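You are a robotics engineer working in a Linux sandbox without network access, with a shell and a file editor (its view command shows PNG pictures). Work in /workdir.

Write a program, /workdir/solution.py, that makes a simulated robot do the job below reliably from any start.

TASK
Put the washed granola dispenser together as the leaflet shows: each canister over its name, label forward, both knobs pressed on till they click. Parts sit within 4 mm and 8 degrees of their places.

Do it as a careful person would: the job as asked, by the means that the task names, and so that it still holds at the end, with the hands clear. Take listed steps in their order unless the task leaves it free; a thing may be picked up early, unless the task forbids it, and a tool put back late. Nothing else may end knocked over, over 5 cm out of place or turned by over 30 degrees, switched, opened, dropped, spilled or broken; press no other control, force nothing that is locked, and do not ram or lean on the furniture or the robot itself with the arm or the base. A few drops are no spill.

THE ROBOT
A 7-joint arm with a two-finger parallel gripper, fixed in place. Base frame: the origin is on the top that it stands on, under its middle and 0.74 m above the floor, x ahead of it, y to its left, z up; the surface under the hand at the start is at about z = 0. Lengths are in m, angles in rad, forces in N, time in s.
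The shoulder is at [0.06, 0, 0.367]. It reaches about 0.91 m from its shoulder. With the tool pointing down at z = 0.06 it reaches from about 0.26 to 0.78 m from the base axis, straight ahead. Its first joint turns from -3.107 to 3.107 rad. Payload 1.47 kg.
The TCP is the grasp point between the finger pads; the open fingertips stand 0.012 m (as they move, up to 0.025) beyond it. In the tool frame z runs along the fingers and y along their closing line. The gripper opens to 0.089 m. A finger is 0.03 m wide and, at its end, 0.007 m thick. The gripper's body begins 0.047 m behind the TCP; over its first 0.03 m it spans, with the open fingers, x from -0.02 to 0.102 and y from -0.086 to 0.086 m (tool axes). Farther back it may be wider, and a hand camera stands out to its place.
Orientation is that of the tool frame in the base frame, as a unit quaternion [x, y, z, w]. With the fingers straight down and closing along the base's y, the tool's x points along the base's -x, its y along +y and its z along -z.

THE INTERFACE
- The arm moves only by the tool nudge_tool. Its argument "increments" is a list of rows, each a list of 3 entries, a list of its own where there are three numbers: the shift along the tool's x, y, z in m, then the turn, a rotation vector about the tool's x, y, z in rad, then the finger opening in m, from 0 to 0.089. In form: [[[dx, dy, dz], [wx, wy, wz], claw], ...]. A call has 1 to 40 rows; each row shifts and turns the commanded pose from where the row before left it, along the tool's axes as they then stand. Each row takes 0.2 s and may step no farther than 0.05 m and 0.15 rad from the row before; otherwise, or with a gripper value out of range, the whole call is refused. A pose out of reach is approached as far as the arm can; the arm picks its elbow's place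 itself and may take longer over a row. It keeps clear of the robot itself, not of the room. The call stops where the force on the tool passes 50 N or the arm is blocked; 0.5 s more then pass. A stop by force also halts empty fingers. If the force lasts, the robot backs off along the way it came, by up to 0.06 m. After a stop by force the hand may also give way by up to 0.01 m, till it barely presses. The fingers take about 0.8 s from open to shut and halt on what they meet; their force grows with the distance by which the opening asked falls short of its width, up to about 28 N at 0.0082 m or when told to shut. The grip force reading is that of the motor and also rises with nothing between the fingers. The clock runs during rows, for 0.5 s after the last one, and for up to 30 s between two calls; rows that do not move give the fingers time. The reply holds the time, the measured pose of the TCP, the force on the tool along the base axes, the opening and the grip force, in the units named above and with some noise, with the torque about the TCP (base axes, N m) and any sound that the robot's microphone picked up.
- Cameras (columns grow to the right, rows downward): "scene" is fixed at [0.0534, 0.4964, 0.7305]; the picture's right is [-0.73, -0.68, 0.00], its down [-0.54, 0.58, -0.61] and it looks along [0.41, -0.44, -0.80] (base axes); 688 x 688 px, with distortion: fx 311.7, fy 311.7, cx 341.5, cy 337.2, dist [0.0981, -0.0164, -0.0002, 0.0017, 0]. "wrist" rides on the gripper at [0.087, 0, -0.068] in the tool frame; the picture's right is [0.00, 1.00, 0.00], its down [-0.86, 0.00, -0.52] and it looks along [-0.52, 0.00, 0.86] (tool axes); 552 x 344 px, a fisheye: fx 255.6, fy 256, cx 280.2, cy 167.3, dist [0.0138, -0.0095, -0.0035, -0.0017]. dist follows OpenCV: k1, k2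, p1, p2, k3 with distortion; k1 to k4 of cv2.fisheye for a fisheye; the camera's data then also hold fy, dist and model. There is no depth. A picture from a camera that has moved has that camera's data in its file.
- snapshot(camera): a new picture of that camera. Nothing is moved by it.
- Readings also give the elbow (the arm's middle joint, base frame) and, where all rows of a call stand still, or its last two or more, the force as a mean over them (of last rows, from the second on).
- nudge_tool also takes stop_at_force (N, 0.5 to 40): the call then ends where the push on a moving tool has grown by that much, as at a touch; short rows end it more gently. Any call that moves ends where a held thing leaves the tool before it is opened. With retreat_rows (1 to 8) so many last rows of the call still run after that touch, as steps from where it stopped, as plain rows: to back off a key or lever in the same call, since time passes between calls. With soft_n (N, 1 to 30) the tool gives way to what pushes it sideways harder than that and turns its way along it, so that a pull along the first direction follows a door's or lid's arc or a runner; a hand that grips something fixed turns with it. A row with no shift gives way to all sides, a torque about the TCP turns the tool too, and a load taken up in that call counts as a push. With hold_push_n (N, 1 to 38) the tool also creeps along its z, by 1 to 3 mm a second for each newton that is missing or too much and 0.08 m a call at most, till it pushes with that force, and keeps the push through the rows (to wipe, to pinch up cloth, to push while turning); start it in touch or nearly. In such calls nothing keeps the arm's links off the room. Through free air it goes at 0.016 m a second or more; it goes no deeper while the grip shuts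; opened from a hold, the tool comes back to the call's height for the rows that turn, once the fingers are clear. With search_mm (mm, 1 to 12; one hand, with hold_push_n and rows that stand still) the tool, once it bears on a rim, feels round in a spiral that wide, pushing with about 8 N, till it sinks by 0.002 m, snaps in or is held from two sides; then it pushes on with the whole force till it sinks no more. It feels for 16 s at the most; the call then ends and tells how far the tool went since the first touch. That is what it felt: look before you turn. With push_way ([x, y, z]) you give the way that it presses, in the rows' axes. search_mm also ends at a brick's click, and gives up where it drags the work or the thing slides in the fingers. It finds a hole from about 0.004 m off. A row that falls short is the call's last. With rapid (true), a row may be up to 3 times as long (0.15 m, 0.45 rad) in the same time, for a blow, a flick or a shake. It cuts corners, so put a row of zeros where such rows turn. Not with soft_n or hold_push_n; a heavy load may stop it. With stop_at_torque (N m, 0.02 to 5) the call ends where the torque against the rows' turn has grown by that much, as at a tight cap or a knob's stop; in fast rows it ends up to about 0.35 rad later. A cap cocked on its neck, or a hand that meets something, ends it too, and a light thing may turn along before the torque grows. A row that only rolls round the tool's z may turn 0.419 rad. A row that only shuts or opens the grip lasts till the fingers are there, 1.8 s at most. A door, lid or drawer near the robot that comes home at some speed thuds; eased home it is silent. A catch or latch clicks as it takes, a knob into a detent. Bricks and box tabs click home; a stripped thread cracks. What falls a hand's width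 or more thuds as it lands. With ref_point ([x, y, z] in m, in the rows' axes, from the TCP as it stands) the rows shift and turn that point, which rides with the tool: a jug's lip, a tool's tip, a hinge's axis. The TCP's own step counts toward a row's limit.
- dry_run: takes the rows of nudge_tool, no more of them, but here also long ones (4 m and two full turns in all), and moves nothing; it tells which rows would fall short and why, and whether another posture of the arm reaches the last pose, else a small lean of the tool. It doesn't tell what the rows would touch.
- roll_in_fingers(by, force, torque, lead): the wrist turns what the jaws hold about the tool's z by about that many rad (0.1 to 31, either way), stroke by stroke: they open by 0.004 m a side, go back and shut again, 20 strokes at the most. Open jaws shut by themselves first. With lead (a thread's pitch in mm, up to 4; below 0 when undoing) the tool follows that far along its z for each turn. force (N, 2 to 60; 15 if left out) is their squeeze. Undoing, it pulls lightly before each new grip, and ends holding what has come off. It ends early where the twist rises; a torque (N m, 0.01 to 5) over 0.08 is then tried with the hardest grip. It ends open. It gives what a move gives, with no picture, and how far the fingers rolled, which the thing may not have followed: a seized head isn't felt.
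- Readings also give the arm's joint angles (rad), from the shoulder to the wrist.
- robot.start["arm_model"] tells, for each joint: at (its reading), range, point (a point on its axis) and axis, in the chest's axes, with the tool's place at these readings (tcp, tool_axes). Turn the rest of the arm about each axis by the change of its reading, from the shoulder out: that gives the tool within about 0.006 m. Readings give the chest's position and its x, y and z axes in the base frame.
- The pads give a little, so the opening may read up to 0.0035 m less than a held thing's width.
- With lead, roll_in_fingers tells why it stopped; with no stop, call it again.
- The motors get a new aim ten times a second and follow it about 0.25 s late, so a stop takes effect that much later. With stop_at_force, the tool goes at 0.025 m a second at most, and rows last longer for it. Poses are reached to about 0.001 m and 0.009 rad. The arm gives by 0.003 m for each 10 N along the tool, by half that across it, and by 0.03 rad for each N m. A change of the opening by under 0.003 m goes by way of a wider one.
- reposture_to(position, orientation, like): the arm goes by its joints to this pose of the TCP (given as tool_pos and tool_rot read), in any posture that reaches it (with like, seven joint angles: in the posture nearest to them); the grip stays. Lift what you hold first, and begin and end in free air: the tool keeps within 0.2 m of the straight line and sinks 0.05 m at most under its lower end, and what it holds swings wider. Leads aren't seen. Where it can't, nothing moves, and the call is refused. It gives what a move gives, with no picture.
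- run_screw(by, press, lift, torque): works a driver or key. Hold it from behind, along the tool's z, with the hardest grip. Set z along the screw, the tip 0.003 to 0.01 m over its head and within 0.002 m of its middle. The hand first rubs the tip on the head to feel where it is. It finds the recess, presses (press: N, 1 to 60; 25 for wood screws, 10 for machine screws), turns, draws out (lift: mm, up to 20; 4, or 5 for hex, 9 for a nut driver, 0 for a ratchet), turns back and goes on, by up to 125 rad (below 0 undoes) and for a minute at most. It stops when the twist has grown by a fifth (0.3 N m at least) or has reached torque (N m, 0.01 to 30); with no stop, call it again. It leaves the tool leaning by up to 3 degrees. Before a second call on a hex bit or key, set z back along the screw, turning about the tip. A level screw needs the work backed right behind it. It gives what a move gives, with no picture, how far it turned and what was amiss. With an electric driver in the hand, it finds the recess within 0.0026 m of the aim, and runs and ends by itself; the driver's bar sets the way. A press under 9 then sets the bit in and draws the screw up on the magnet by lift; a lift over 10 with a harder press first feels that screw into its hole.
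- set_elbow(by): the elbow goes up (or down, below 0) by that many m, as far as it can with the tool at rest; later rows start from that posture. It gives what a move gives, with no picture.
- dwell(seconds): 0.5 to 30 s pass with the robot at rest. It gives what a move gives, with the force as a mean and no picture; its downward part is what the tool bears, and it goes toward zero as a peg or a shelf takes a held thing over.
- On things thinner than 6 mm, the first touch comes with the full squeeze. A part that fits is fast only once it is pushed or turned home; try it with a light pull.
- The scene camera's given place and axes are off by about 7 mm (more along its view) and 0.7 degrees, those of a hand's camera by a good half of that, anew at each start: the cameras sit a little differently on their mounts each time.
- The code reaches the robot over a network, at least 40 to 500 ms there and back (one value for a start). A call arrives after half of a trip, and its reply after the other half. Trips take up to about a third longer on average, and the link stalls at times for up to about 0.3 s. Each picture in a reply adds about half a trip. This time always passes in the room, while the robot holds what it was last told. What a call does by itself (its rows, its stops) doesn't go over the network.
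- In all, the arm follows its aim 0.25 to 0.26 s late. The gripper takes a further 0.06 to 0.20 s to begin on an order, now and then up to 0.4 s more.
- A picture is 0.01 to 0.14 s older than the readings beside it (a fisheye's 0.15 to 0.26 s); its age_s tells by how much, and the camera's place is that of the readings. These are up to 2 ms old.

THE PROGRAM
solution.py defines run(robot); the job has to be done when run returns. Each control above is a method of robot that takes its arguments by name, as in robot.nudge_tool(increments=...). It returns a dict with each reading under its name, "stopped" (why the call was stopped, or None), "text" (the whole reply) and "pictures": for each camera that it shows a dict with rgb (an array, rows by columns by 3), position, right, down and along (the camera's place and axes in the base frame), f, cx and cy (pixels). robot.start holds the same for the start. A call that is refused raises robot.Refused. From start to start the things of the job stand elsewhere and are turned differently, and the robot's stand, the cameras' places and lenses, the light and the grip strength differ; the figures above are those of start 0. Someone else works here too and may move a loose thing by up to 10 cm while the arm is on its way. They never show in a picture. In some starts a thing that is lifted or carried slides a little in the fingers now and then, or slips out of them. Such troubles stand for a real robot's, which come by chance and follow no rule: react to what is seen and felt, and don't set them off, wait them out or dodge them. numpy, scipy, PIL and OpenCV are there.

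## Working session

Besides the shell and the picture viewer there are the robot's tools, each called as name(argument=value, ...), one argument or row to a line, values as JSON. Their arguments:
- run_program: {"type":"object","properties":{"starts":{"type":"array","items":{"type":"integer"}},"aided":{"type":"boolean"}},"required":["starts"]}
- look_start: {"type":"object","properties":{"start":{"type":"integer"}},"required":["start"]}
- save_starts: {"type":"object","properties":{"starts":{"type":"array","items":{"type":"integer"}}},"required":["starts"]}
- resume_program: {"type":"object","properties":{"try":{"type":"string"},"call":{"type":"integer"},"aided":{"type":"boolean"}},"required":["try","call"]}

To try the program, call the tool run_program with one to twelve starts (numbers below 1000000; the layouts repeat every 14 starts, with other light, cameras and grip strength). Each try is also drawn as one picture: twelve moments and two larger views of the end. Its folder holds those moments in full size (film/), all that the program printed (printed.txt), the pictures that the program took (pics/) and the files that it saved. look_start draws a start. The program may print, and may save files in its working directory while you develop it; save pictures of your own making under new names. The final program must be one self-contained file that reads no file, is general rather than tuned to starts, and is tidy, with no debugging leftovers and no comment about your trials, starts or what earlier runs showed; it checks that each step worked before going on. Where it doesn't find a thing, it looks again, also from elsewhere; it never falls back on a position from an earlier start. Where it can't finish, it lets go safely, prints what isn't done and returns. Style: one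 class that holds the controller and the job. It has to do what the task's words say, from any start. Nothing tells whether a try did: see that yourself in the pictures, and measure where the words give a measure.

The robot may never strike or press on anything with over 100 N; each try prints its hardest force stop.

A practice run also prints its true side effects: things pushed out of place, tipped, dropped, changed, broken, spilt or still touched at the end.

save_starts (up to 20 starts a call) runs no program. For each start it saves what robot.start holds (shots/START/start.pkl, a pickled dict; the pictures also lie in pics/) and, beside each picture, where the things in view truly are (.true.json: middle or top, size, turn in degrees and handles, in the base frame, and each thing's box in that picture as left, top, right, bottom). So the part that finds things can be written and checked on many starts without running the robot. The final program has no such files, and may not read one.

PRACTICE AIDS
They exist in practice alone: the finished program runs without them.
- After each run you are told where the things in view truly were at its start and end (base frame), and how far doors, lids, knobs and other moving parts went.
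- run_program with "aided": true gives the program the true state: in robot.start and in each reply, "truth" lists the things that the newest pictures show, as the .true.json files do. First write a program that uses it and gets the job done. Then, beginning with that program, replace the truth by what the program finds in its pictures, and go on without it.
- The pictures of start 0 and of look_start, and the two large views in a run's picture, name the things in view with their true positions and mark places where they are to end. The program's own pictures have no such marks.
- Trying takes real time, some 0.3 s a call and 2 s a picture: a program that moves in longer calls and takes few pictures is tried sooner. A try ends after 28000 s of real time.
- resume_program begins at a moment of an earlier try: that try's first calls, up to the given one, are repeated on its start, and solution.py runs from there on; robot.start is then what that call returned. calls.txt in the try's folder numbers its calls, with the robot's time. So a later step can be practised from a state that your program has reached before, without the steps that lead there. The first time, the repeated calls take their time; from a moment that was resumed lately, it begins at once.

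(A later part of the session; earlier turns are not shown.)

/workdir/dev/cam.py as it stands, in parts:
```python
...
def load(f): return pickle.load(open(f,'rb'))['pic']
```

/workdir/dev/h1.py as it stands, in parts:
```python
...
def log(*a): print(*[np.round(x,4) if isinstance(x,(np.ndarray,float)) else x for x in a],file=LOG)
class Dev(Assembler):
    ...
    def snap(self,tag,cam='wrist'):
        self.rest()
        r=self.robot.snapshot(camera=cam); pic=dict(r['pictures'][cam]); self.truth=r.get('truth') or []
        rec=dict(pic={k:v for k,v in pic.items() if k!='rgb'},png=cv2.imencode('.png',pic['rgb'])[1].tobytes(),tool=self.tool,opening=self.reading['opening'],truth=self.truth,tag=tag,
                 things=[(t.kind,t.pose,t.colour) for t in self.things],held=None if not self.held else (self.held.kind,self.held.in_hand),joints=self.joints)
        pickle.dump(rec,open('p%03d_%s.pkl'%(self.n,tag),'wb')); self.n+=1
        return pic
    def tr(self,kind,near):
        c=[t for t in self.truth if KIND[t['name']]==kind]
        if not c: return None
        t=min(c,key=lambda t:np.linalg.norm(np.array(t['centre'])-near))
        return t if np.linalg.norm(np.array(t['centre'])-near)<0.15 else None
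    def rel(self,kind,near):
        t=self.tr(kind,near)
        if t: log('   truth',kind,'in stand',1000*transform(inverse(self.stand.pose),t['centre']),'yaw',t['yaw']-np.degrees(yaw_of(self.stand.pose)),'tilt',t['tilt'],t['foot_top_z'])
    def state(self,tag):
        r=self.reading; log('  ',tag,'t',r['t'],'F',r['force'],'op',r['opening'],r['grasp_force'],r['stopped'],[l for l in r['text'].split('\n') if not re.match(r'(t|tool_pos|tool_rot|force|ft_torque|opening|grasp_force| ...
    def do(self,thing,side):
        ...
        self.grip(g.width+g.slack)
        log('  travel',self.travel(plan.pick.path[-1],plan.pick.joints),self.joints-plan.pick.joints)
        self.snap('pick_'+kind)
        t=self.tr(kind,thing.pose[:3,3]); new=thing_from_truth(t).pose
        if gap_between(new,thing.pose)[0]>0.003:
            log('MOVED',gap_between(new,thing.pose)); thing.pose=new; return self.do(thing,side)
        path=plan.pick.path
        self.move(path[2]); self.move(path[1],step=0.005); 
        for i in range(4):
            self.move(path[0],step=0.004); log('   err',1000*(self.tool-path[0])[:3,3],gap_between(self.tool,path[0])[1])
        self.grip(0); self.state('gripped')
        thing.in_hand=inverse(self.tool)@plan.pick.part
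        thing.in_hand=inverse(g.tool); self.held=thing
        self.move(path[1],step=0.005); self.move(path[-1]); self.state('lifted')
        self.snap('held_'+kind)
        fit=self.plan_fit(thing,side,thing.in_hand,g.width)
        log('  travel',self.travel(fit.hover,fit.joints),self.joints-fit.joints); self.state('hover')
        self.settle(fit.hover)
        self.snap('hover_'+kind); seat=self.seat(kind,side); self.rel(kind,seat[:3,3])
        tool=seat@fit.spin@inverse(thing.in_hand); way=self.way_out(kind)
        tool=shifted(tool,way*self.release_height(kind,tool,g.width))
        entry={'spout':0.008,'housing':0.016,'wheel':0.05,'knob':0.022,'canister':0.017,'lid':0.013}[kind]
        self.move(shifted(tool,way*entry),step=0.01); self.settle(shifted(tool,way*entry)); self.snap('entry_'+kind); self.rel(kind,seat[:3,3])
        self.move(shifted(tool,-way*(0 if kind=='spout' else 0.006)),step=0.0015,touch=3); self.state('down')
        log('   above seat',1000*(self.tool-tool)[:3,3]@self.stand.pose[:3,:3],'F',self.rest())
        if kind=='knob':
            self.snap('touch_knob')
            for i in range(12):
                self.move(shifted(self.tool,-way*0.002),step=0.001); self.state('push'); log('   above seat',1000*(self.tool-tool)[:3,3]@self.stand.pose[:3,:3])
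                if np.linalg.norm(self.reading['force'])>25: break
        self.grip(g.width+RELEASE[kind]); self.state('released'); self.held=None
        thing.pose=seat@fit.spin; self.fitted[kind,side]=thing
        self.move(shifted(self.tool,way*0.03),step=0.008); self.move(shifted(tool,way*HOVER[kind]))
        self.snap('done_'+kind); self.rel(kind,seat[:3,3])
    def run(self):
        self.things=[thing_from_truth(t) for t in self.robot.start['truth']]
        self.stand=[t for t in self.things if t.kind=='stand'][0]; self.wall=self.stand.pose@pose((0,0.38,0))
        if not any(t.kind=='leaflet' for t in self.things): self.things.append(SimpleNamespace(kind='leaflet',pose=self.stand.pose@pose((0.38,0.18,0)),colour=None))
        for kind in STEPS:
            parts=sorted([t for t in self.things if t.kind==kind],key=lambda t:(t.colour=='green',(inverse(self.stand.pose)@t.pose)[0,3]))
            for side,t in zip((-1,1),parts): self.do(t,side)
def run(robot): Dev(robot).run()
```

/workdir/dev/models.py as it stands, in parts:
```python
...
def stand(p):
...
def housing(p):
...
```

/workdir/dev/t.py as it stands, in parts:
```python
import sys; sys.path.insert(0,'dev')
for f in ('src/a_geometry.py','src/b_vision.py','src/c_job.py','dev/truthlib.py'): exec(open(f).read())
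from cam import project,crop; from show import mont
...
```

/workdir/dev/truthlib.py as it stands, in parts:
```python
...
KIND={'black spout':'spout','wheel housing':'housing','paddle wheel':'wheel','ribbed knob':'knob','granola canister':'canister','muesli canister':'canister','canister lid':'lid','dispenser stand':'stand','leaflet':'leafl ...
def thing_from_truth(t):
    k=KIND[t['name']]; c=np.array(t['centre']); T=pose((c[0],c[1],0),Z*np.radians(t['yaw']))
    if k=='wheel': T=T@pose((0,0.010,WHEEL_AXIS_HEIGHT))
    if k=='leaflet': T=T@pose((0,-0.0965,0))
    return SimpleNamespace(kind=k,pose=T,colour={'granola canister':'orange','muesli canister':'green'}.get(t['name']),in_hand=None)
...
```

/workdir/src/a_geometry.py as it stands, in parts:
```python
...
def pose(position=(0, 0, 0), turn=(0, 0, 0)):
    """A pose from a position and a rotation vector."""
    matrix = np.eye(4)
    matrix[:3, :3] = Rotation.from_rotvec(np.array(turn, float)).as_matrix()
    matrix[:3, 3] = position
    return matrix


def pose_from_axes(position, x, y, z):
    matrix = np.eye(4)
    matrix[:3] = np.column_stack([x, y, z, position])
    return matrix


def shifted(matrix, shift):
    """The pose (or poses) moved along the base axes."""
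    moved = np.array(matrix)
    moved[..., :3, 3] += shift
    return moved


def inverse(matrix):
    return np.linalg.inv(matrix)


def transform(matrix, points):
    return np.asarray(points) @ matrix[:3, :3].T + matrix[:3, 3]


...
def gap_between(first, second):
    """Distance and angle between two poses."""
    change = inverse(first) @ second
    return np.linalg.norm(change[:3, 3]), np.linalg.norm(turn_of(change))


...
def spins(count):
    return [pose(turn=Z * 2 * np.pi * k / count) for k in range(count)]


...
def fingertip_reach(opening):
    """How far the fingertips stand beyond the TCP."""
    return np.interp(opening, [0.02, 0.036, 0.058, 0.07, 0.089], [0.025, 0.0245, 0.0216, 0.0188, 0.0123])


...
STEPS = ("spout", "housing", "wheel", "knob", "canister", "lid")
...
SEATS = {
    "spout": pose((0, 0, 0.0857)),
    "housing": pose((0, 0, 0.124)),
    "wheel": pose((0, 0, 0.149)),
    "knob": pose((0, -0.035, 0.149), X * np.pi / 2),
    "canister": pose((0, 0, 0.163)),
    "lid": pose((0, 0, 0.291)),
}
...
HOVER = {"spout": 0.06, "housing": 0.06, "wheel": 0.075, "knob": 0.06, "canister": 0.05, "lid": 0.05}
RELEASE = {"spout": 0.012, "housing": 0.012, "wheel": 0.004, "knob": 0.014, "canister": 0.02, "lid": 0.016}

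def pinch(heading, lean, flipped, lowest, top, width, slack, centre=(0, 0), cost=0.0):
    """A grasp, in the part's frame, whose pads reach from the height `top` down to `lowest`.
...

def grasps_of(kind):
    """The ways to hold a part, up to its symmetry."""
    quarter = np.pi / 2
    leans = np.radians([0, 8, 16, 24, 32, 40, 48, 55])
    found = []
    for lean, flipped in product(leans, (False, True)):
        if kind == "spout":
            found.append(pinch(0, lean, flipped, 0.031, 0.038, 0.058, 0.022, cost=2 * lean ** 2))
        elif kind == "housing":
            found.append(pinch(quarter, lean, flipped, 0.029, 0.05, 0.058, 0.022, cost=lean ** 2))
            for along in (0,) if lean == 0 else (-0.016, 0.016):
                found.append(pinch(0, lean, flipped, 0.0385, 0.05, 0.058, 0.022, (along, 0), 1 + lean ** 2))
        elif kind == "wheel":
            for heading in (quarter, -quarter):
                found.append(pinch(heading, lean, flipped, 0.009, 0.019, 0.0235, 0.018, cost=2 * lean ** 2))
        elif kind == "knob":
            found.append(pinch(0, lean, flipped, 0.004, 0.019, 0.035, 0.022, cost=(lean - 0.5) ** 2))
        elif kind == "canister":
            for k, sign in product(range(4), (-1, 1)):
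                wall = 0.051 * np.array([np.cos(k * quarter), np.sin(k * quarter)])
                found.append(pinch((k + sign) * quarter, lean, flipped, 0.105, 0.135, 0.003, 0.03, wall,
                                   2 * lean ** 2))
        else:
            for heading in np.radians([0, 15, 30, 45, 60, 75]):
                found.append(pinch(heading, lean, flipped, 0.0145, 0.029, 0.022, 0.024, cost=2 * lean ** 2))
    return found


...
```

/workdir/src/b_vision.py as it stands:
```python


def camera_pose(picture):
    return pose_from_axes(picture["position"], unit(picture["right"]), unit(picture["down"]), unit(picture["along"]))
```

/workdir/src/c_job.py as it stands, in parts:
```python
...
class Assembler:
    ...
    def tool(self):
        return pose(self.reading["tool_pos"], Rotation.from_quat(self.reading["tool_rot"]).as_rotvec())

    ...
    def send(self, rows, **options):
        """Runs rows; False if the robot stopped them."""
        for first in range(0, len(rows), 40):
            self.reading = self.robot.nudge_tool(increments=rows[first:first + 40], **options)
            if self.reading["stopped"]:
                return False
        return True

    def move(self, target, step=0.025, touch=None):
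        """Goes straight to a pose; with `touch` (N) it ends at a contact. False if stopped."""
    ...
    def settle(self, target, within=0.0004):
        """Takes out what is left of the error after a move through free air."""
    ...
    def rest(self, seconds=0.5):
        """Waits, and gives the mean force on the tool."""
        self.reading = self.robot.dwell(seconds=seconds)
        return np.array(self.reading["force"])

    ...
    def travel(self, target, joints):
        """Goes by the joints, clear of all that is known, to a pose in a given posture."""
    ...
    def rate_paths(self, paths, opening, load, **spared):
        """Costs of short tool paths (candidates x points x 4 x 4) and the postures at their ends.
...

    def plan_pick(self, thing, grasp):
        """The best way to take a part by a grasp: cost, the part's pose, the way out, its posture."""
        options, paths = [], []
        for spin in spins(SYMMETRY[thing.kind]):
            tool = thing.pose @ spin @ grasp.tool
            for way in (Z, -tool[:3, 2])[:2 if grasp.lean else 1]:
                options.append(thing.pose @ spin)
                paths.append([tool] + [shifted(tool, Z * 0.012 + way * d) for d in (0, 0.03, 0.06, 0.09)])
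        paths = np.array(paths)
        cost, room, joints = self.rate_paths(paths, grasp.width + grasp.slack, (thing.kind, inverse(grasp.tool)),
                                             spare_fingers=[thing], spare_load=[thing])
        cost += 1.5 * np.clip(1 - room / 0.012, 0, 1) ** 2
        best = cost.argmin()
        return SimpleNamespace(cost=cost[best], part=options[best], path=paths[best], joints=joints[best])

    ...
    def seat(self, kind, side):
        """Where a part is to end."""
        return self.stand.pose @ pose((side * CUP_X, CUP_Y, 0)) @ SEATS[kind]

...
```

View /workdir/v/a.png

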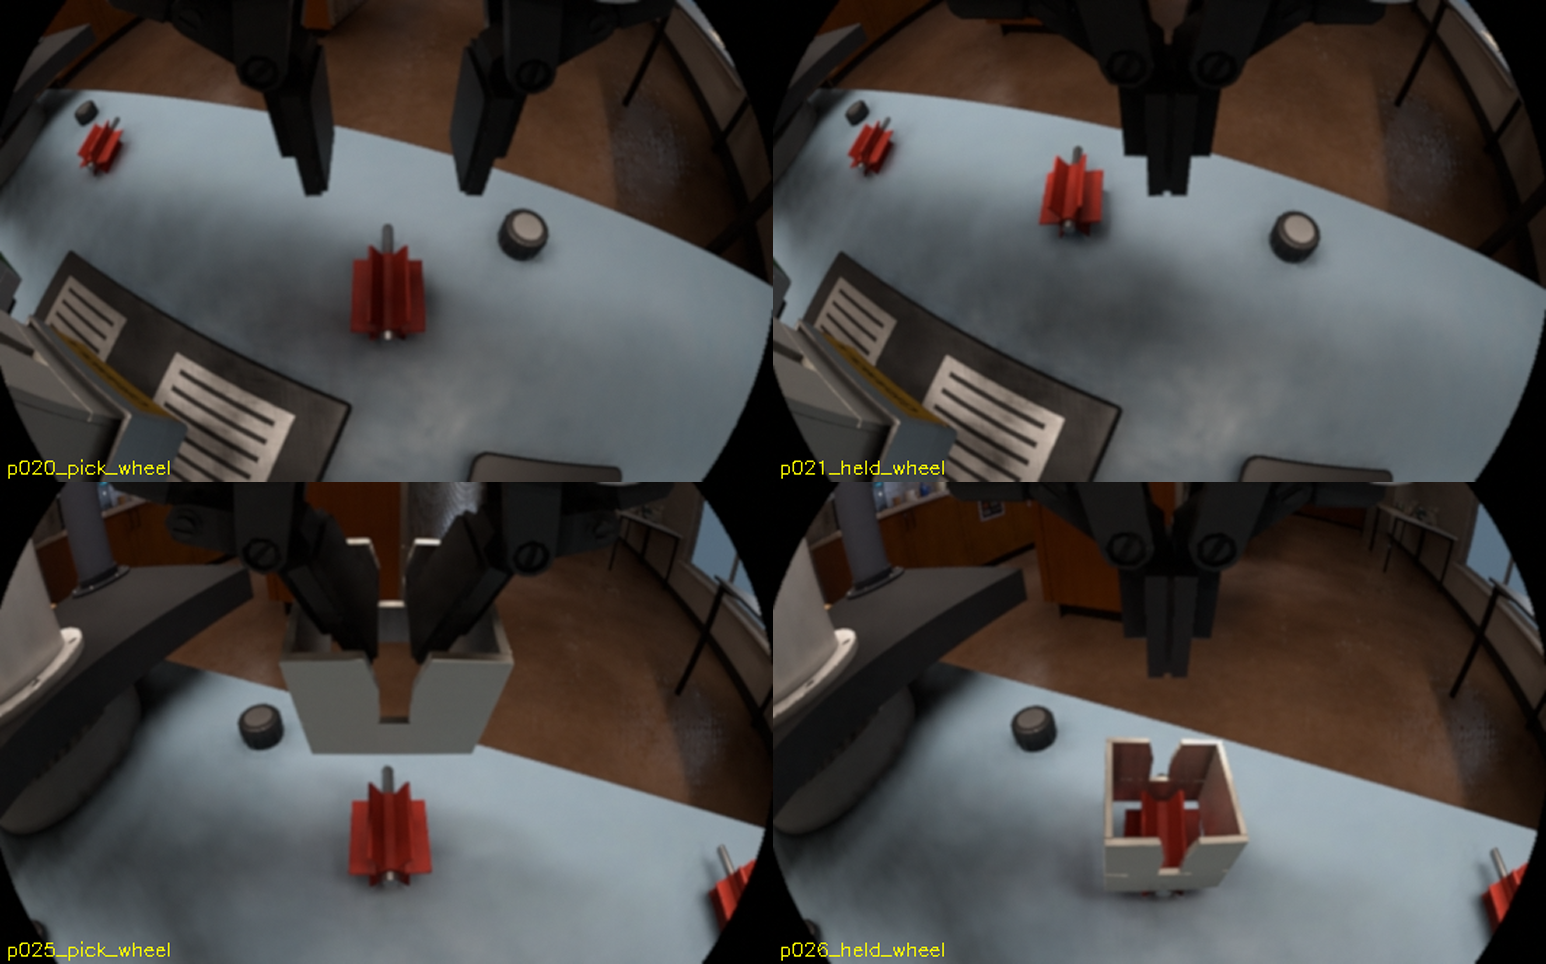

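```bash
cd /workdir; python - <<'E'
import re
s=open('src/a_geometry.py').read()
s=s.replace('''            for heading in (quarter, -quarter):
                found.append(pinch(heading, lean, flipped, 0.009, 0.019, 0.0235, 0.018, cost=2 * lean ** 2))
''','''            if lean < 0.75:
                found.append(shaft_grasp(lean, flipped))
''')
s=s.replace('''def grasps_of(kind):''','''def shaft_grasp(lean, flipped):
    """A grasp on the long end of a wheel's shaft that keeps the fingers outside the housing."""
    z = np.array([0, np.sin(lean), -np.cos(lean)])
    y = X * (-1 if flipped else 1)
    leading_corner = np.array([0, -0.0315, -0.008 + 0.012 * np.sin(lean)])
    tip = leading_corner - 0.015 * np.array([0, np.cos(lean), np.sin(lean)])
    return SimpleNamespace(tool=pose_from_axes(tip - z * fingertip_reach(0.007), np.cross(y, z), y, z), width=0.007,
                           slack=0.02, lean=abs(lean), cost=2 * (lean - 0.15) ** 2)


def grasps_of(kind):''')
s=s.replace('"wheel": 0.004,','"wheel": 0.012,')
s=s.replace('''    "spout": pose((0, 0, 0.0857)),
    "housing": pose((0, 0, 0.124)),
    "wheel": pose((0, 0, 0.149)),
    "knob": pose((0, -0.035, 0.149), X * np.pi / 2),
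    "canister": pose((0, 0, 0.163)),
    "lid": pose((0, 0, 0.291)),''','''    "spout": pose((0, 0, 0.0867)),
    "housing": pose((0, 0, 0.125)),
    "wheel": pose((0, 0, 0.15)),
    "knob": pose((0, -0.035, 0.15), X * np.pi / 2),
    "canister": pose((0, 0, 0.164)),
    "lid": pose((0, 0, 0.292)),''')
open('src/a_geometry.py','w').write(s)
h=open('dev/h1.py').read()
h=h.replace("""        for i in range(4):
            self.move(path[0],step=0.004); log('   err',1000*(self.tool-path[0])[:3,3],gap_between(self.tool,path[0])[1])
""","""        self.move(path[0],step=0.004,touch=4); self.settle(path[0],0.0007)
        self.snap('near_'+kind)
        t=self.tr(kind,thing.pose[:3,3]); new=thing_from_truth(t).pose
        if gap_between(new,thing.pose)[0]>0.003:
            log('MOVED late',gap_between(new,thing.pose)); thing.pose=new; self.move(path[1]); self.move(path[-1]); return self.do(thing,side)
""")
h=h.replace("""            for i in range(12):
                self.move(shifted(self.tool,-way*0.002),step=0.001); self.state('push'); log('   above seat',1000*(self.tool-tool)[:3,3]@self.stand.pose[:3,:3])
                if np.linalg.norm(self.reading['force'])>25: break
""","""            for i in range(14):
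                d=(-way*0.0015)@self.tool[:3,:3]
                self.send([[d.tolist(),[0,0,0],0.]]+[[[0,0,0],[0,0,0],0.]]*2); self.state('push'); log('   above seat',1000*(self.tool-tool)[:3,3]@self.stand.pose[:3,:3])
                if i%2: self.snap('push_knob'); self.rel(kind,seat[:3,3]); self.rel('wheel',seat[:3,3])
                if np.linalg.norm(self.reading['force'])>30 or 'click' in self.reading['text']: break
""")
h=h[:h.index('    def run(self):')]+'''    def run(self):
        rec=pickle.load(open('/workdir/runs/009_start0/p019_done_housing.pkl','rb'))
        self.things=[SimpleNamespace(kind=k,pose=p,colour=c,in_hand=None) for k,p,c in rec['things']]
        self.stand=[t for t in self.things if t.kind=='stand'][0]; self.wall=self.stand.pose@pose((0,0.38,0))
        for kind in STEPS:
            parts=sorted([t for t in self.things if t.kind==kind],key=lambda t:(t.colour=='green',(inverse(self.stand.pose)@t.pose)[0,3]))
            for side,t in zip((-1,1),parts):
                if t.pose[2,3]>0.05: self.fitted[kind,side]=t
                else: self.do(t,side)
def run(robot):
    st=pickle.load(open('/workdir/shots/0/start.pkl','rb')); robot.start=st
    d=Dev(robot); d.rest(); d.run()
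'''
h=h.replace("r['stopped'],[l for","str(r['stopped'])[:18],[l[:60] for").replace("joints allow.*|","joints allow.*|stopped in.*|")
open('dev/h2.py','w').write(h)
E
cat src/a_geometry.py src/b_vision.py src/c_job.py dev/truthlib.py dev/h2.py > solution.py; python -c "import solution"
```

```text
(no output)
```

resume_program(
  try="009_start0",
  call=150,
  aided=true,
)

```text
start 0: the program ran to its end; ended at 882 s after 422 calls; force stops 0; side effects: none; picture: runs/010_start0/film.png
truly, at the start (base frame, m): black spout middle [0.553, 0.07, 0.019], turned -20.0 degrees; wheel housing middle [0.645, -0.355, 0.025], turned -48.0 degrees; paddle wheel middle [0.687, 0.029, 0.02], turned -159.0 degrees; granola canister middle [0.805, -0.269, 0.068], turned -82.0 degrees; canister lid middle [0.826, -0.099, 0.016], turned -86.0 degrees; black spout middle [0.444, 0.057, 0.019], turned -126.0 degrees; wheel housing middle [0.5, -0.249, 0.025], turned -91.0 degrees; paddle wheel middle [0.342, 0.068, 0.02], turned -157.0 degrees; muesli canister middle [0.319, -0.198, 0.068], turned 172.0 degrees; canister lid middle [0.162, -0.19, 0.016], turned 41.0 degrees; ribbed knob middle [0.766, 0.101, 0.011], turned 111.0 degrees; ribbed knob middle [0.216, 0.111, 0.011], turned -124.0 degrees; dispenser stand middle [0.55, -0.121, 0.08], turned -180.0 degrees
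truly, at the end (base frame, m): wheel housing middle [0.623, -0.121, 0.15], turned -180.0 degrees; granola canister middle [0.738, -0.255, 0.055], turned -37.0 degrees; canister lid middle [0.624, -0.12, 0.183], turned -88.0 degrees; wheel housing middle [0.478, -0.122, 0.15], turned 1.0 degrees; paddle wheel middle [0.478, -0.111, 0.15], turned -179.0 degrees; muesli canister middle [0.479, -0.122, 0.231], turned -179.0 degrees; canister lid middle [0.478, -0.12, 0.311], turned 92.0 degrees; ribbed knob middle [0.622, -0.076, 0.15], turned -180.0 degrees; ribbed knob middle [0.477, -0.076, 0.15], turned -179.0 degrees; dispenser stand middle [0.55, -0.123, 0.08], turned -180.0 degrees
```

```bash
cd /workdir; cut -c1-190 runs/010_start0/log.txt | sed "s/'mean force[^']*'//"
```

```text
wheel -1 lean 0.0 cost 0.1267
  travel True [ 0.0033  0.0045 -0.005  -0.006   0.012   0.0078 -0.0065]
MOVED late (np.float64(0.10063372688984216), np.float64(0.034906585039886646))
wheel -1 lean 0.0 cost 0.1275
  travel True [ 0.0099 -0.0033 -0.01    0.0042  0.0069 -0.0045  0.0021]
   gripped t 261.4 F [-0.6, 1.4, 0.3] op 0.008 27.5 None []
   lifted t 264.7 F [-0.6, 0.3, 0.1] op 0.008 27.9 None []
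  travel True [ 0.0164  0.0043 -0.017  -0.006   0.009   0.0051 -0.0109]
   hover t 270.2 F [0.1, 0.4, -0.1] op 0.0076 27.7 None []
   truth wheel in stand [-71. -12. 227.] yaw 360.0 tilt 88 [0.205, 0.25]
   truth wheel in stand [-72. -12. 200.] yaw 0.0 tilt 88 [0.177, 0.222]
   down t 295.2 F [0.5, 0.1, -0.8] op 0.0083 27.7 stopped in row 36: []
   above seat [-0.9  0.4  1. ] F [-1.   0.3 -0.2]
   released t 298.6 F [0.7, 0.7, 0.0] op 0.0185 0.1 None []
   truth wheel in stand [-73. -12. 150.] yaw 360.0 tilt 90 [0.125, 0.175]
wheel 1 lean 8.0 cost 0.6746
  travel True [ 0.0114  0.0012 -0.01   -0.0027  0.0002  0.0039 -0.0026]
   gripped t 326.7 F [-0.6, -0.8, -0.4] op 0.0078 27.5 None []
   lifted t 329.9 F [0.9, -0.2, -0.6] op 0.0078 28.1 None []
  travel True [ 0.0287  0.0013 -0.026  -0.0004 -0.0003  0.0026  0.0013]
   hover t 337.5 F [0.5, -0.6, -1.9] op 0.0078 28.2 None []
   truth wheel in stand [ 73. -11. 226.] yaw 0.0 tilt 90 [0.206, 0.246]
   truth wheel in stand [ 72. -11. 200.] yaw 0.0 tilt 90 [0.18, 0.22]
   down t 363.3 F [0.0, -0.4, 0.9] op 0.0078 27.7 stopped in row 36: []
   above seat [-0.8    -0.4667 -0.4392] F [-0.2  0.4  0.6]
   released t 366.4 F [-0.4, -0.4, -0.1] op 0.0182 0.0 None []
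   truth wheel in stand [ 72. -12. 150.] yaw 360.0 tilt 90 [0.128, 0.172]
knob -1 lean 55.0 cost 1.1998
  travel True [ 0.0006  0.0004  0.     -0.0028  0.0012  0.0011  0.0003]
   gripped t 393.9 F [-0.5, -0.4, 1.5] op 0.0339 28.5 None []
   lifted t 397.3 F [0.4, 0.7, -0.1] op 0.0339 28.3 None []
  travel True [ 0.0011  0.0007  0.     -0.0032  0.0069  0.003   0.0006]
   hover t 405.5 F [-0.4, -0.1, 0.4] op 0.0339 28.2 None []
   truth knob in stand [ -72. -109.  150.] yaw 360.0 tilt 90 [0.128, 0.172]
   truth knob in stand [-72. -69. 151.] yaw 0.0 tilt 90 [0.129, 0.173]
   down t 425.1 F [-0.6, 0.2, 0.5] op 0.0339 27.4 stopped in row 18: ['heard: snap']
   above seat [-0.4     0.8578 -0.4857] F [-0.4 -1.   0.2]
   push t 430.1 F [0.7, 2.6, 2.1] op 0.0339 28.1 None []
   above seat [-0.6     0.8578 -0.6857]
   push t 431.6 F [0.1, 4.3, 0.9] op 0.0339 27.6 None []
   above seat [-0.2     0.9578 -0.4857]
   truth knob in stand [-72. -46. 150.] yaw 0.0 tilt 90 [0.128, 0.172]
   truth wheel in stand [-72. -11. 150.] yaw 0.0 tilt 90 [0.125, 0.175]
   push t 435.2 F [0.4, 5.8, 3.2] op 0.0339 27.8 None []
   above seat [-0.3     0.9578 -0.5857]
   push t 436.7 F [-0.2, 6.2, 3.2] op 0.0339 28.2 None []
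   above seat [-0.5     1.1578 -0.7857]
   truth knob in stand [-73. -46. 150.] yaw 360.0 tilt 90 [0.128, 0.172]
   truth wheel in stand [-73. -11. 150.] yaw 360.0 tilt 90 [0.125, 0.174]
   push t 440.3 F [0.3, 8.5, 1.3] op 0.0339 28.5 None []
   above seat [-0.2     1.1578 -0.7857]
   push t 441.8 F [-0.4, 10.4, 2.5] op 0.0339 27.8 None []
   above seat [-0.6     1.2578 -0.9857]
   truth knob in stand [-73. -46. 150.] yaw 360.0 tilt 90 [0.127, 0.172]
   truth wheel in stand [-73. -11. 150.] yaw 360.0 tilt 90 [0.126, 0.174]
   push t 445.3 F [0.7, 10.4, 0.7] op 0.0335 27.9 None []
   above seat [-0.5     1.5578 -0.9857]
   push t 446.9 F [0.1, 11.7, 1.2] op 0.0335 27.5 None []
   above seat [-0.4     2.0578 -0.6857]
   truth knob in stand [-73. -45. 150.] yaw 360.0 tilt 90 [0.128, 0.172]
   truth wheel in stand [-72. -10. 150.] yaw 360.0 tilt 90 [0.126, 0.174]
   push t 450.4 F [-0.5, 12.4, 2.3] op 0.0335 27.5 None []
   above seat [-0.3     1.9578 -0.7857]
   push t 451.9 F [-2.5, 13.8, 3.9] op 0.0335 27.5 None []
   above seat [-0.7     3.4578  0.3143]
   truth knob in stand [-73. -44. 151.] yaw 360.0 tilt 90 [0.129, 0.173]
   truth wheel in stand [-73.  -9. 151.] yaw 359.0 tilt 90 [0.127, 0.175]
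   push t 455.5 F [-1.5, 13.5, 4.6] op 0.0335 28.3 None []
   above seat [-1.1     4.4578  0.8143]
   push t 457.1 F [-0.8, 13.0, 3.6] op 0.0335 27.9 None []
   above seat [-1.2     6.2578  1.9143]
   truth knob in stand [-74. -41. 153.] yaw 360.0 tilt 89 [0.13, 0.175]
   truth wheel in stand [-73.  -6. 152.] yaw 359.0 tilt 89 [0.128, 0.177]
   push t 460.6 F [0.2, 13.7, 5.9] op 0.0335 28.0 None []
   above seat [-1.5     6.8578  2.3143]
   push t 462.1 F [-1.1, 14.7, 5.8] op 0.0335 28.5 None []
   above seat [-1.5     7.6578  2.5143]
   truth knob in stand [-74. -39. 153.] yaw 360.0 tilt 89 [0.131, 0.176]
   truth wheel in stand [-73.  -4. 153.] yaw 359.0 tilt 89 [0.129, 0.178]
   released t 467.1 F [-0.6, -0.2, -0.2] op 0.0488 0.1 None []
   truth knob in stand [-73. -46. 150.] yaw 360.0 tilt 90 [0.128, 0.172]
knob 1 lean 40.0 cost 1.3941
  travel True [-0.1131 -0.0032  0.112   0.0037 -0.0191 -0.0018  0.0117]
   gripped t 496.4 F [-0.4, 0.0, -0.1] op 0.0339 28.2 None []
   lifted t 499.6 F [0.8, -0.5, -0.2] op 0.0339 27.7 None []
  travel True [ 0.2733  0.0155 -0.283   0.0033  0.1001 -0.0668 -0.066 ]
   hover t 508.6 F [0.2, -0.5, 0.5] op 0.0339 27.9 None []
   truth knob in stand [  73. -109.  149.] yaw 0.0 tilt 90 [0.127, 0.171]
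   truth knob in stand [ 72. -69. 150.] yaw 1.0 tilt 90 [0.128, 0.172]
   down t 529.7 F [-0.1, -0.4, 1.2] op 0.0339 28.0 stopped in row 19: ['heard: snap']
   above seat [0.5    0.9338 0.1398] F [ 0.2 -0.6  1.3]
   push t 534.6 F [-0.2, 3.0, -0.1] op 0.0339 28.0 None []
   above seat [0.6    1.0338 0.2398]
   push t 536.2 F [-1.4, 5.2, 3.1] op 0.0339 27.8 None []
   above seat [0.4    1.0338 0.1398]
   truth knob in stand [ 72. -46. 150.] yaw 1.0 tilt 90 [0.128, 0.172]
   truth wheel in stand [ 72. -11. 150.] yaw 0.0 tilt 90 [0.125, 0.175]
   push t 539.8 F [-1.1, 7.7, 1.3] op 0.0339 28.0 None []
   above seat [0.4    1.1338 0.1398]
   push t 541.3 F [-2.2, 9.8, 0.7] op 0.0339 27.9 None []
   above seat [0.3    1.1338 0.4398]
   truth knob in stand [ 72. -46. 150.] yaw 0.0 tilt 90 [0.128, 0.172]
   truth wheel in stand [ 72. -10. 150.] yaw 0.0 tilt 90 [0.125, 0.175]
   push t 544.9 F [-2.0, 10.5, 2.4] op 0.0339 27.9 None []
   above seat [-0.3     1.2338  0.2398]
   push t 546.4 F [-3.1, 11.8, 1.9] op 0.0339 27.9 None []
   above seat [-0.3     1.4338  0.3398]
   truth knob in stand [ 72. -45. 150.] yaw 1.0 tilt 90 [0.128, 0.172]
   truth wheel in stand [ 71. -10. 150.] yaw 1.0 tilt 90 [0.125, 0.175]
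   push t 549.9 F [-3.0, 12.8, 2.3] op 0.0339 28.0 None []
   above seat [-0.5     2.4338  1.1398]
   push t 551.4 F [-3.0, 13.1, 3.3] op 0.0339 28.0 None []
   above seat [-1.1     3.5338  1.5398]
   truth knob in stand [ 71. -43. 151.] yaw 359.0 tilt 90 [0.129, 0.173]
   truth wheel in stand [ 70.  -8. 151.] yaw 0.0 tilt 90 [0.126, 0.176]
   push t 555.0 F [-2.5, 12.5, 3.8] op 0.0339 28.0 None []
   above seat [-1.3     5.1338  2.5398]
   push t 556.5 F [-1.7, 14.1, 5.1] op 0.0339 28.1 None []
   above seat [-1.5     5.9338  3.0398]
   truth knob in stand [ 70. -41. 153.] yaw 357.0 tilt 89 [0.13, 0.175]
   truth wheel in stand [ 70.  -6. 152.] yaw 360.0 tilt 89 [0.127, 0.177]
   push t 560.1 F [-3.4, 15.3, 7.6] op 0.0339 27.6 None []
   above seat [-1.8     7.2338  3.4398]
   push t 561.6 F [-3.3, 15.8, 8.2] op 0.0339 27.7 None []
   above seat [-1.8     8.4338  4.1398]
   truth knob in stand [ 70. -39. 154.] yaw 356.0 tilt 89 [0.131, 0.176]
   truth wheel in stand [ 70.  -4. 153.] yaw 360.0 tilt 89 [0.128, 0.178]
   push t 565.2 F [-3.3, 15.0, 8.5] op 0.0339 28.4 None []
   above seat [-1.8     9.7338  4.4398]
   push t 566.8 F [-3.7, 16.8, 10.0] op 0.0336 28.0 None []
   above seat [-1.7    10.4338  4.8398]
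   truth knob in stand [ 70. -36. 155.] yaw 356.0 tilt 89 [0.132, 0.177]
   truth wheel in stand [ 70.  -1. 154.] yaw 360.0 tilt 89 [0.129, 0.179]
   released t 572.2 F [-0.4, 0.1, 0.3] op 0.0489 0.0 None []
   truth knob in stand [ 71. -45. 150.] yaw 360.0 tilt 90 [0.128, 0.172]
canister -1 lean 16.0 cost 0.4465
  travel True [ 0.0013 -0.0002  0.      0.0002 -0.0009  0.0003 -0.0022]
   gripped t 608.6 F [-0.2, -0.7, 0.0] op 0.0029 25.4 None []
   lifted t 611.8 F [0.4, -0.1, -2.3] op 0.0029 25.4 None []
  travel False [-0.0885  0.1023 -0.024  -0.0575  0.1808 -0.303  -1.1123]
   hover t 616.6 F [0.6, 0.9, 3.1] op 0.0002 22.9 the held thing lef ['heard: thud', 'stopped: the held thing left the tool; the commanded pose is']
   down t 637.5 F [-0.6, 0.1, 0.4] op 0.0002 22.4 None []
   above seat [-0.6     0.2099 -6.9661] F [-0.4  0.  -0.4]
   released t 640.9 F [-0.2, 0.2, -0.4] op 0.0228 0.1 None []
canister 1 lean 0.0 cost 0.1456
  travel True [ 0.0752 -0.0017 -0.073   0.0017 -0.0172  0.0004  0.0164]
   gripped t 667.9 F [-0.2, -0.9, -1.0] op 0.0028 25.1 None []
   lifted t 671.1 F [0.0, 0.4, -1.7] op 0.0028 25.1 None []
  travel True [-0.1643  0.0017  0.166  -0.0036 -0.0031  0.0043  0.0045]
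   hover t 677.4 F [-0.3, -0.6, -1.6] op 0.0028 25.8 None []
   truth canister in stand [ 71.  -2. 283.] yaw 0.0 tilt 0 [0.215, 0.351]
   truth canister in stand [ 71.  -2. 249.] yaw 0.0 tilt 0 [0.181, 0.316]
   down t 691.4 F [-0.1, -0.3, -1.2] op 0.0028 25.4 stopped in row 7:  []
   above seat [-0.4  0.2 10.8] F [ 0.  -0.2 -1.1]
   released t 694.7 F [-0.9, 0.0, 0.9] op 0.0228 0.2 None []
   truth canister in stand [ 71.   1. 231.] yaw 1.0 tilt 0 [0.164, 0.299]
lid -1 lean 48.0 cost 1.7627
  travel True [ 0.0261  0.0025 -0.042  -0.0025  0.034  -0.0117 -0.0025]
MOVED (np.float64(0.030016662039607265), np.float64(0.26179938779914946))
lid -1 lean 40.0 cost 1.3472
  travel True [-0.0064  0.0032  0.019  -0.0066 -0.0165  0.011   0.0033]
MOVED late (np.float64(0.024000000000000014), np.float64(0.2094395102393195))
lid -1 lean 48.0 cost 3.0036
  travel True [-0.0096  0.0033  0.021  -0.0056 -0.0159  0.0083  0.0047]
   gripped t 769.2 F [0.1, 0.5, 0.1] op 0.0229 28.2 None []
   lifted t 772.7 F [-0.3, 0.7, -0.9] op 0.0229 27.8 None []
  travel True [ 0.0732  0.0016 -0.073   0.0005 -0.0004  0.0008  0.0009]
   hover t 780.3 F [0.6, -0.7, 0.0] op 0.0229 27.4 None []
   truth lid in stand [-72.  -2. 359.] yaw 90.0 tilt 1 [0.342, 0.375]
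   truth lid in stand [-72.  -2. 320.] yaw 90.0 tilt 0 [0.304, 0.336]
   down t 801.1 F [-0.8, -0.2, -1.2] op 0.0229 27.4 None []
   above seat [-1.3189  0.5414 -6.7336] F [ 0.5 -0.4 -0.8]
   released t 804.4 F [-0.8, -0.1, 0.5] op 0.0379 0.1 None [, 'heard: thud']
   truth lid in stand [-74.  -1. 183.] yaw 92.0 tilt 0 [0.168, 0.199]
lid 1 lean 24.0 cost 0.4995
  travel True [ 0.0512  0.0018 -0.047  -0.0029  0.0013  0.0037  0.0024]
   gripped t 841.2 F [-0.6, -0.5, -0.7] op 0.0232 27.6 None []
   lifted t 844.6 F [0.0, 0.2, -0.1] op 0.0232 27.9 None []
  travel True [ 0.0084 -0.0011 -0.005   0.0038  0.0007 -0.0021  0.0019]
   hover t 854.2 F [-0.5, 0.6, -1.0] op 0.0232 27.6 None []
   truth lid in stand [ 73.  -2. 359.] yaw 271.0 tilt 1 [0.343, 0.375]
   truth lid in stand [ 72.  -3. 320.] yaw 270.0 tilt 0 [0.304, 0.336]
   down t 873.5 F [0.9, 0.0, 0.8] op 0.0232 28.3 stopped in row 7:  []
   above seat [0.42   0.4111 6.8174] F [-0.6 -0.6  1.1]
   released t 876.6 F [-0.7, -0.2, 0.4] op 0.0379 0.0 None []
   truth lid in stand [ 72.  -1. 311.] yaw 272.0 tilt 4 [0.292, 0.33]
```

View /workdir/runs/010_start0/film.png

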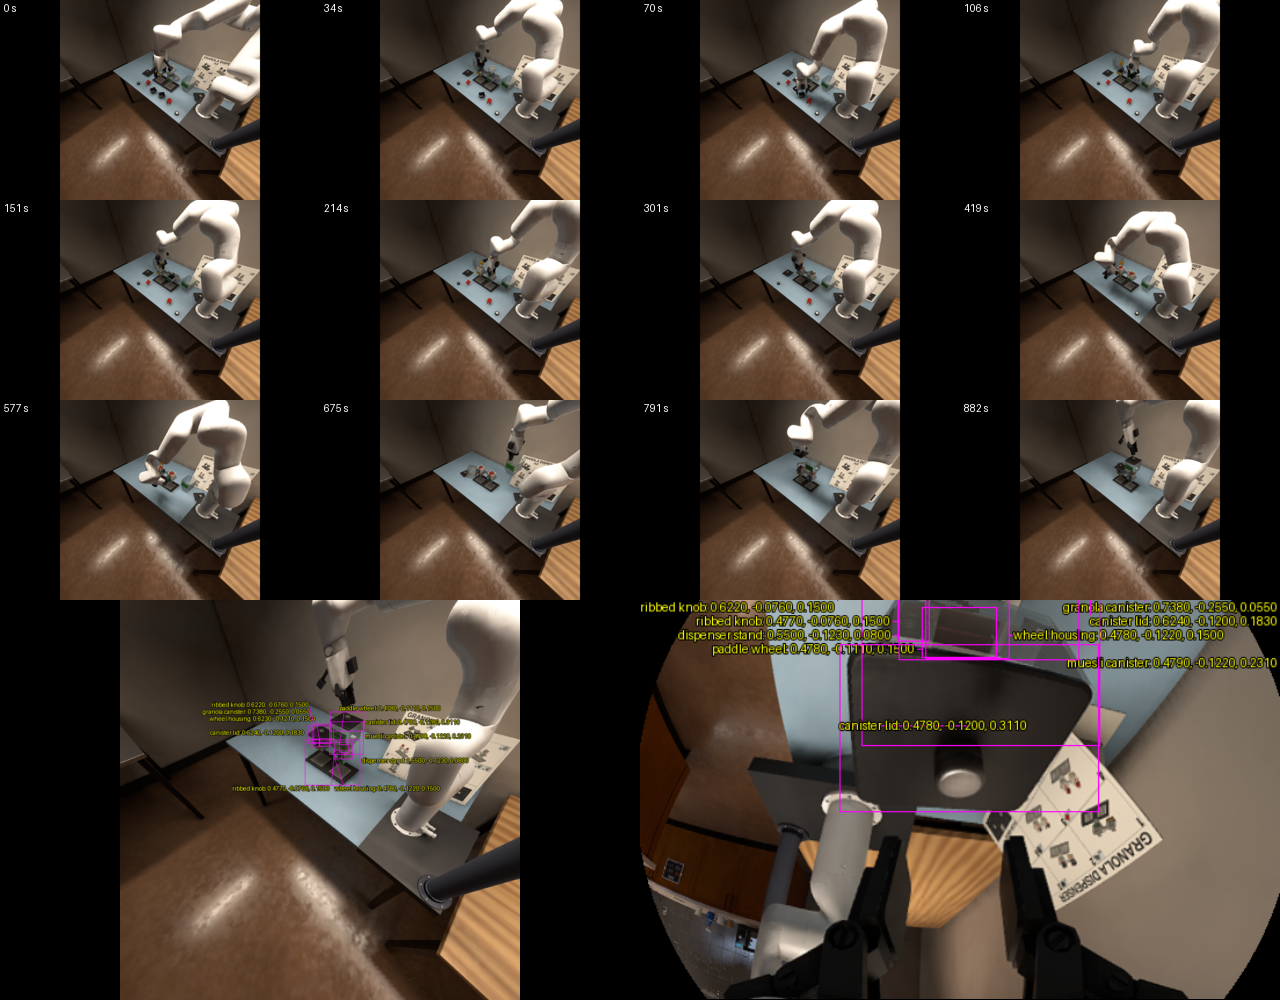

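```bash
cd /workdir
python - <<'E'
s=open('src/c_job.py').read()
s=s.replace('''    def plan_pick(self''','''    def plan_look(self, point, distance, slants=(0, 0.3, 0.6), avoid=()):
        """The easiest pose from which the hand camera faces a point, from new sides if it can."""
        cameras, cost = [], []
        for slant in slants:
            for bearing, roll in product(spins(8 if slant else 1), spins(8)):
                turn = bearing @ pose(turn=X * (np.pi + slant)) @ roll
                cameras.append(shifted(turn, point - distance * turn[:3, 2]))
                cost.append(3 * abs(slant - slants[0]))
        cameras = np.array(cameras)
        tools = cameras @ inverse(self.mount)
        rated, room, joints = self.rate_paths(tools[:, None], self.opening, None)
        cost = cost + rated + 0.25 * np.abs(joints - self.joints).sum(axis=1) + 3 * (room < 0.03) + 2 * (1 + tools[:, 2, 2])
        for place in avoid:
            cost += 8 * np.maximum(1 - np.linalg.norm(cameras[:, :3, 3] - place, axis=1) / (0.6 * distance), 0)
        best = cost.argmin()
        return (tools[best], joints[best]) if np.isfinite(cost[best]) else None

    def plan_pick(self''')
open('src/c_job.py','w').write(s)
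h=open('dev/h2.py').read()
h=h[:h.index('    def run(self):')]+'''    def merge(self):
        for t in self.truth:
            if t['name'] not in KIND: log('OTHER',t); continue
            n=thing_from_truth(t)
            if not any(o.kind==n.kind and np.linalg.norm(o.pose[:3,3]-n.pose[:3,3])<0.03 for o in self.things): self.things.append(n)
    def survey(self):
        self.truth=self.robot.start['truth']; self.merge()
        self.move(shifted(self.tool,Z*0.12))
        self.travel(*self.plan_look(np.array([0.5,0,0]),0.55)); self.snap('over'); self.merge()
        self.snap('scene','scene'); self.merge()
        self.stand=[t for t in self.things if t.kind=='stand'][0]; self.wall=self.stand.pose@pose((0,0.38,0))
        if not any(t.kind=='leaflet' for t in self.things): self.things.append(SimpleNamespace(kind='leaflet',pose=self.stand.pose@pose((0.38,0.18,0)),colour=None))
        for x,y in [(0,-0.14),(-0.3,-0.12),(-0.3,0.12),(0,0.14),(0.3,0.12),(0.3,-0.12)]:
            p=transform(self.stand.pose,[x,y,0]); r=np.hypot(*p[:2]); p*=np.clip(r,0.33,0.75)/r
            v=self.plan_look(p,0.45)
            if v is None: log('no view',x,y); continue
            log('view',x,y,self.travel(*v),self.joints,self.tool[:3,3]); self.snap('survey'); self.merge()
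        log(len(self.things),'things')
    def run(self):
        self.survey()
def run(robot): Dev(robot).run()
'''
open('dev/h3.py','w').write(h)
E
cat src/a_geometry.py src/b_vision.py src/c_job.py dev/truthlib.py dev/h3.py > solution.py; python -c "import solution"
```

```text
(no output)
```

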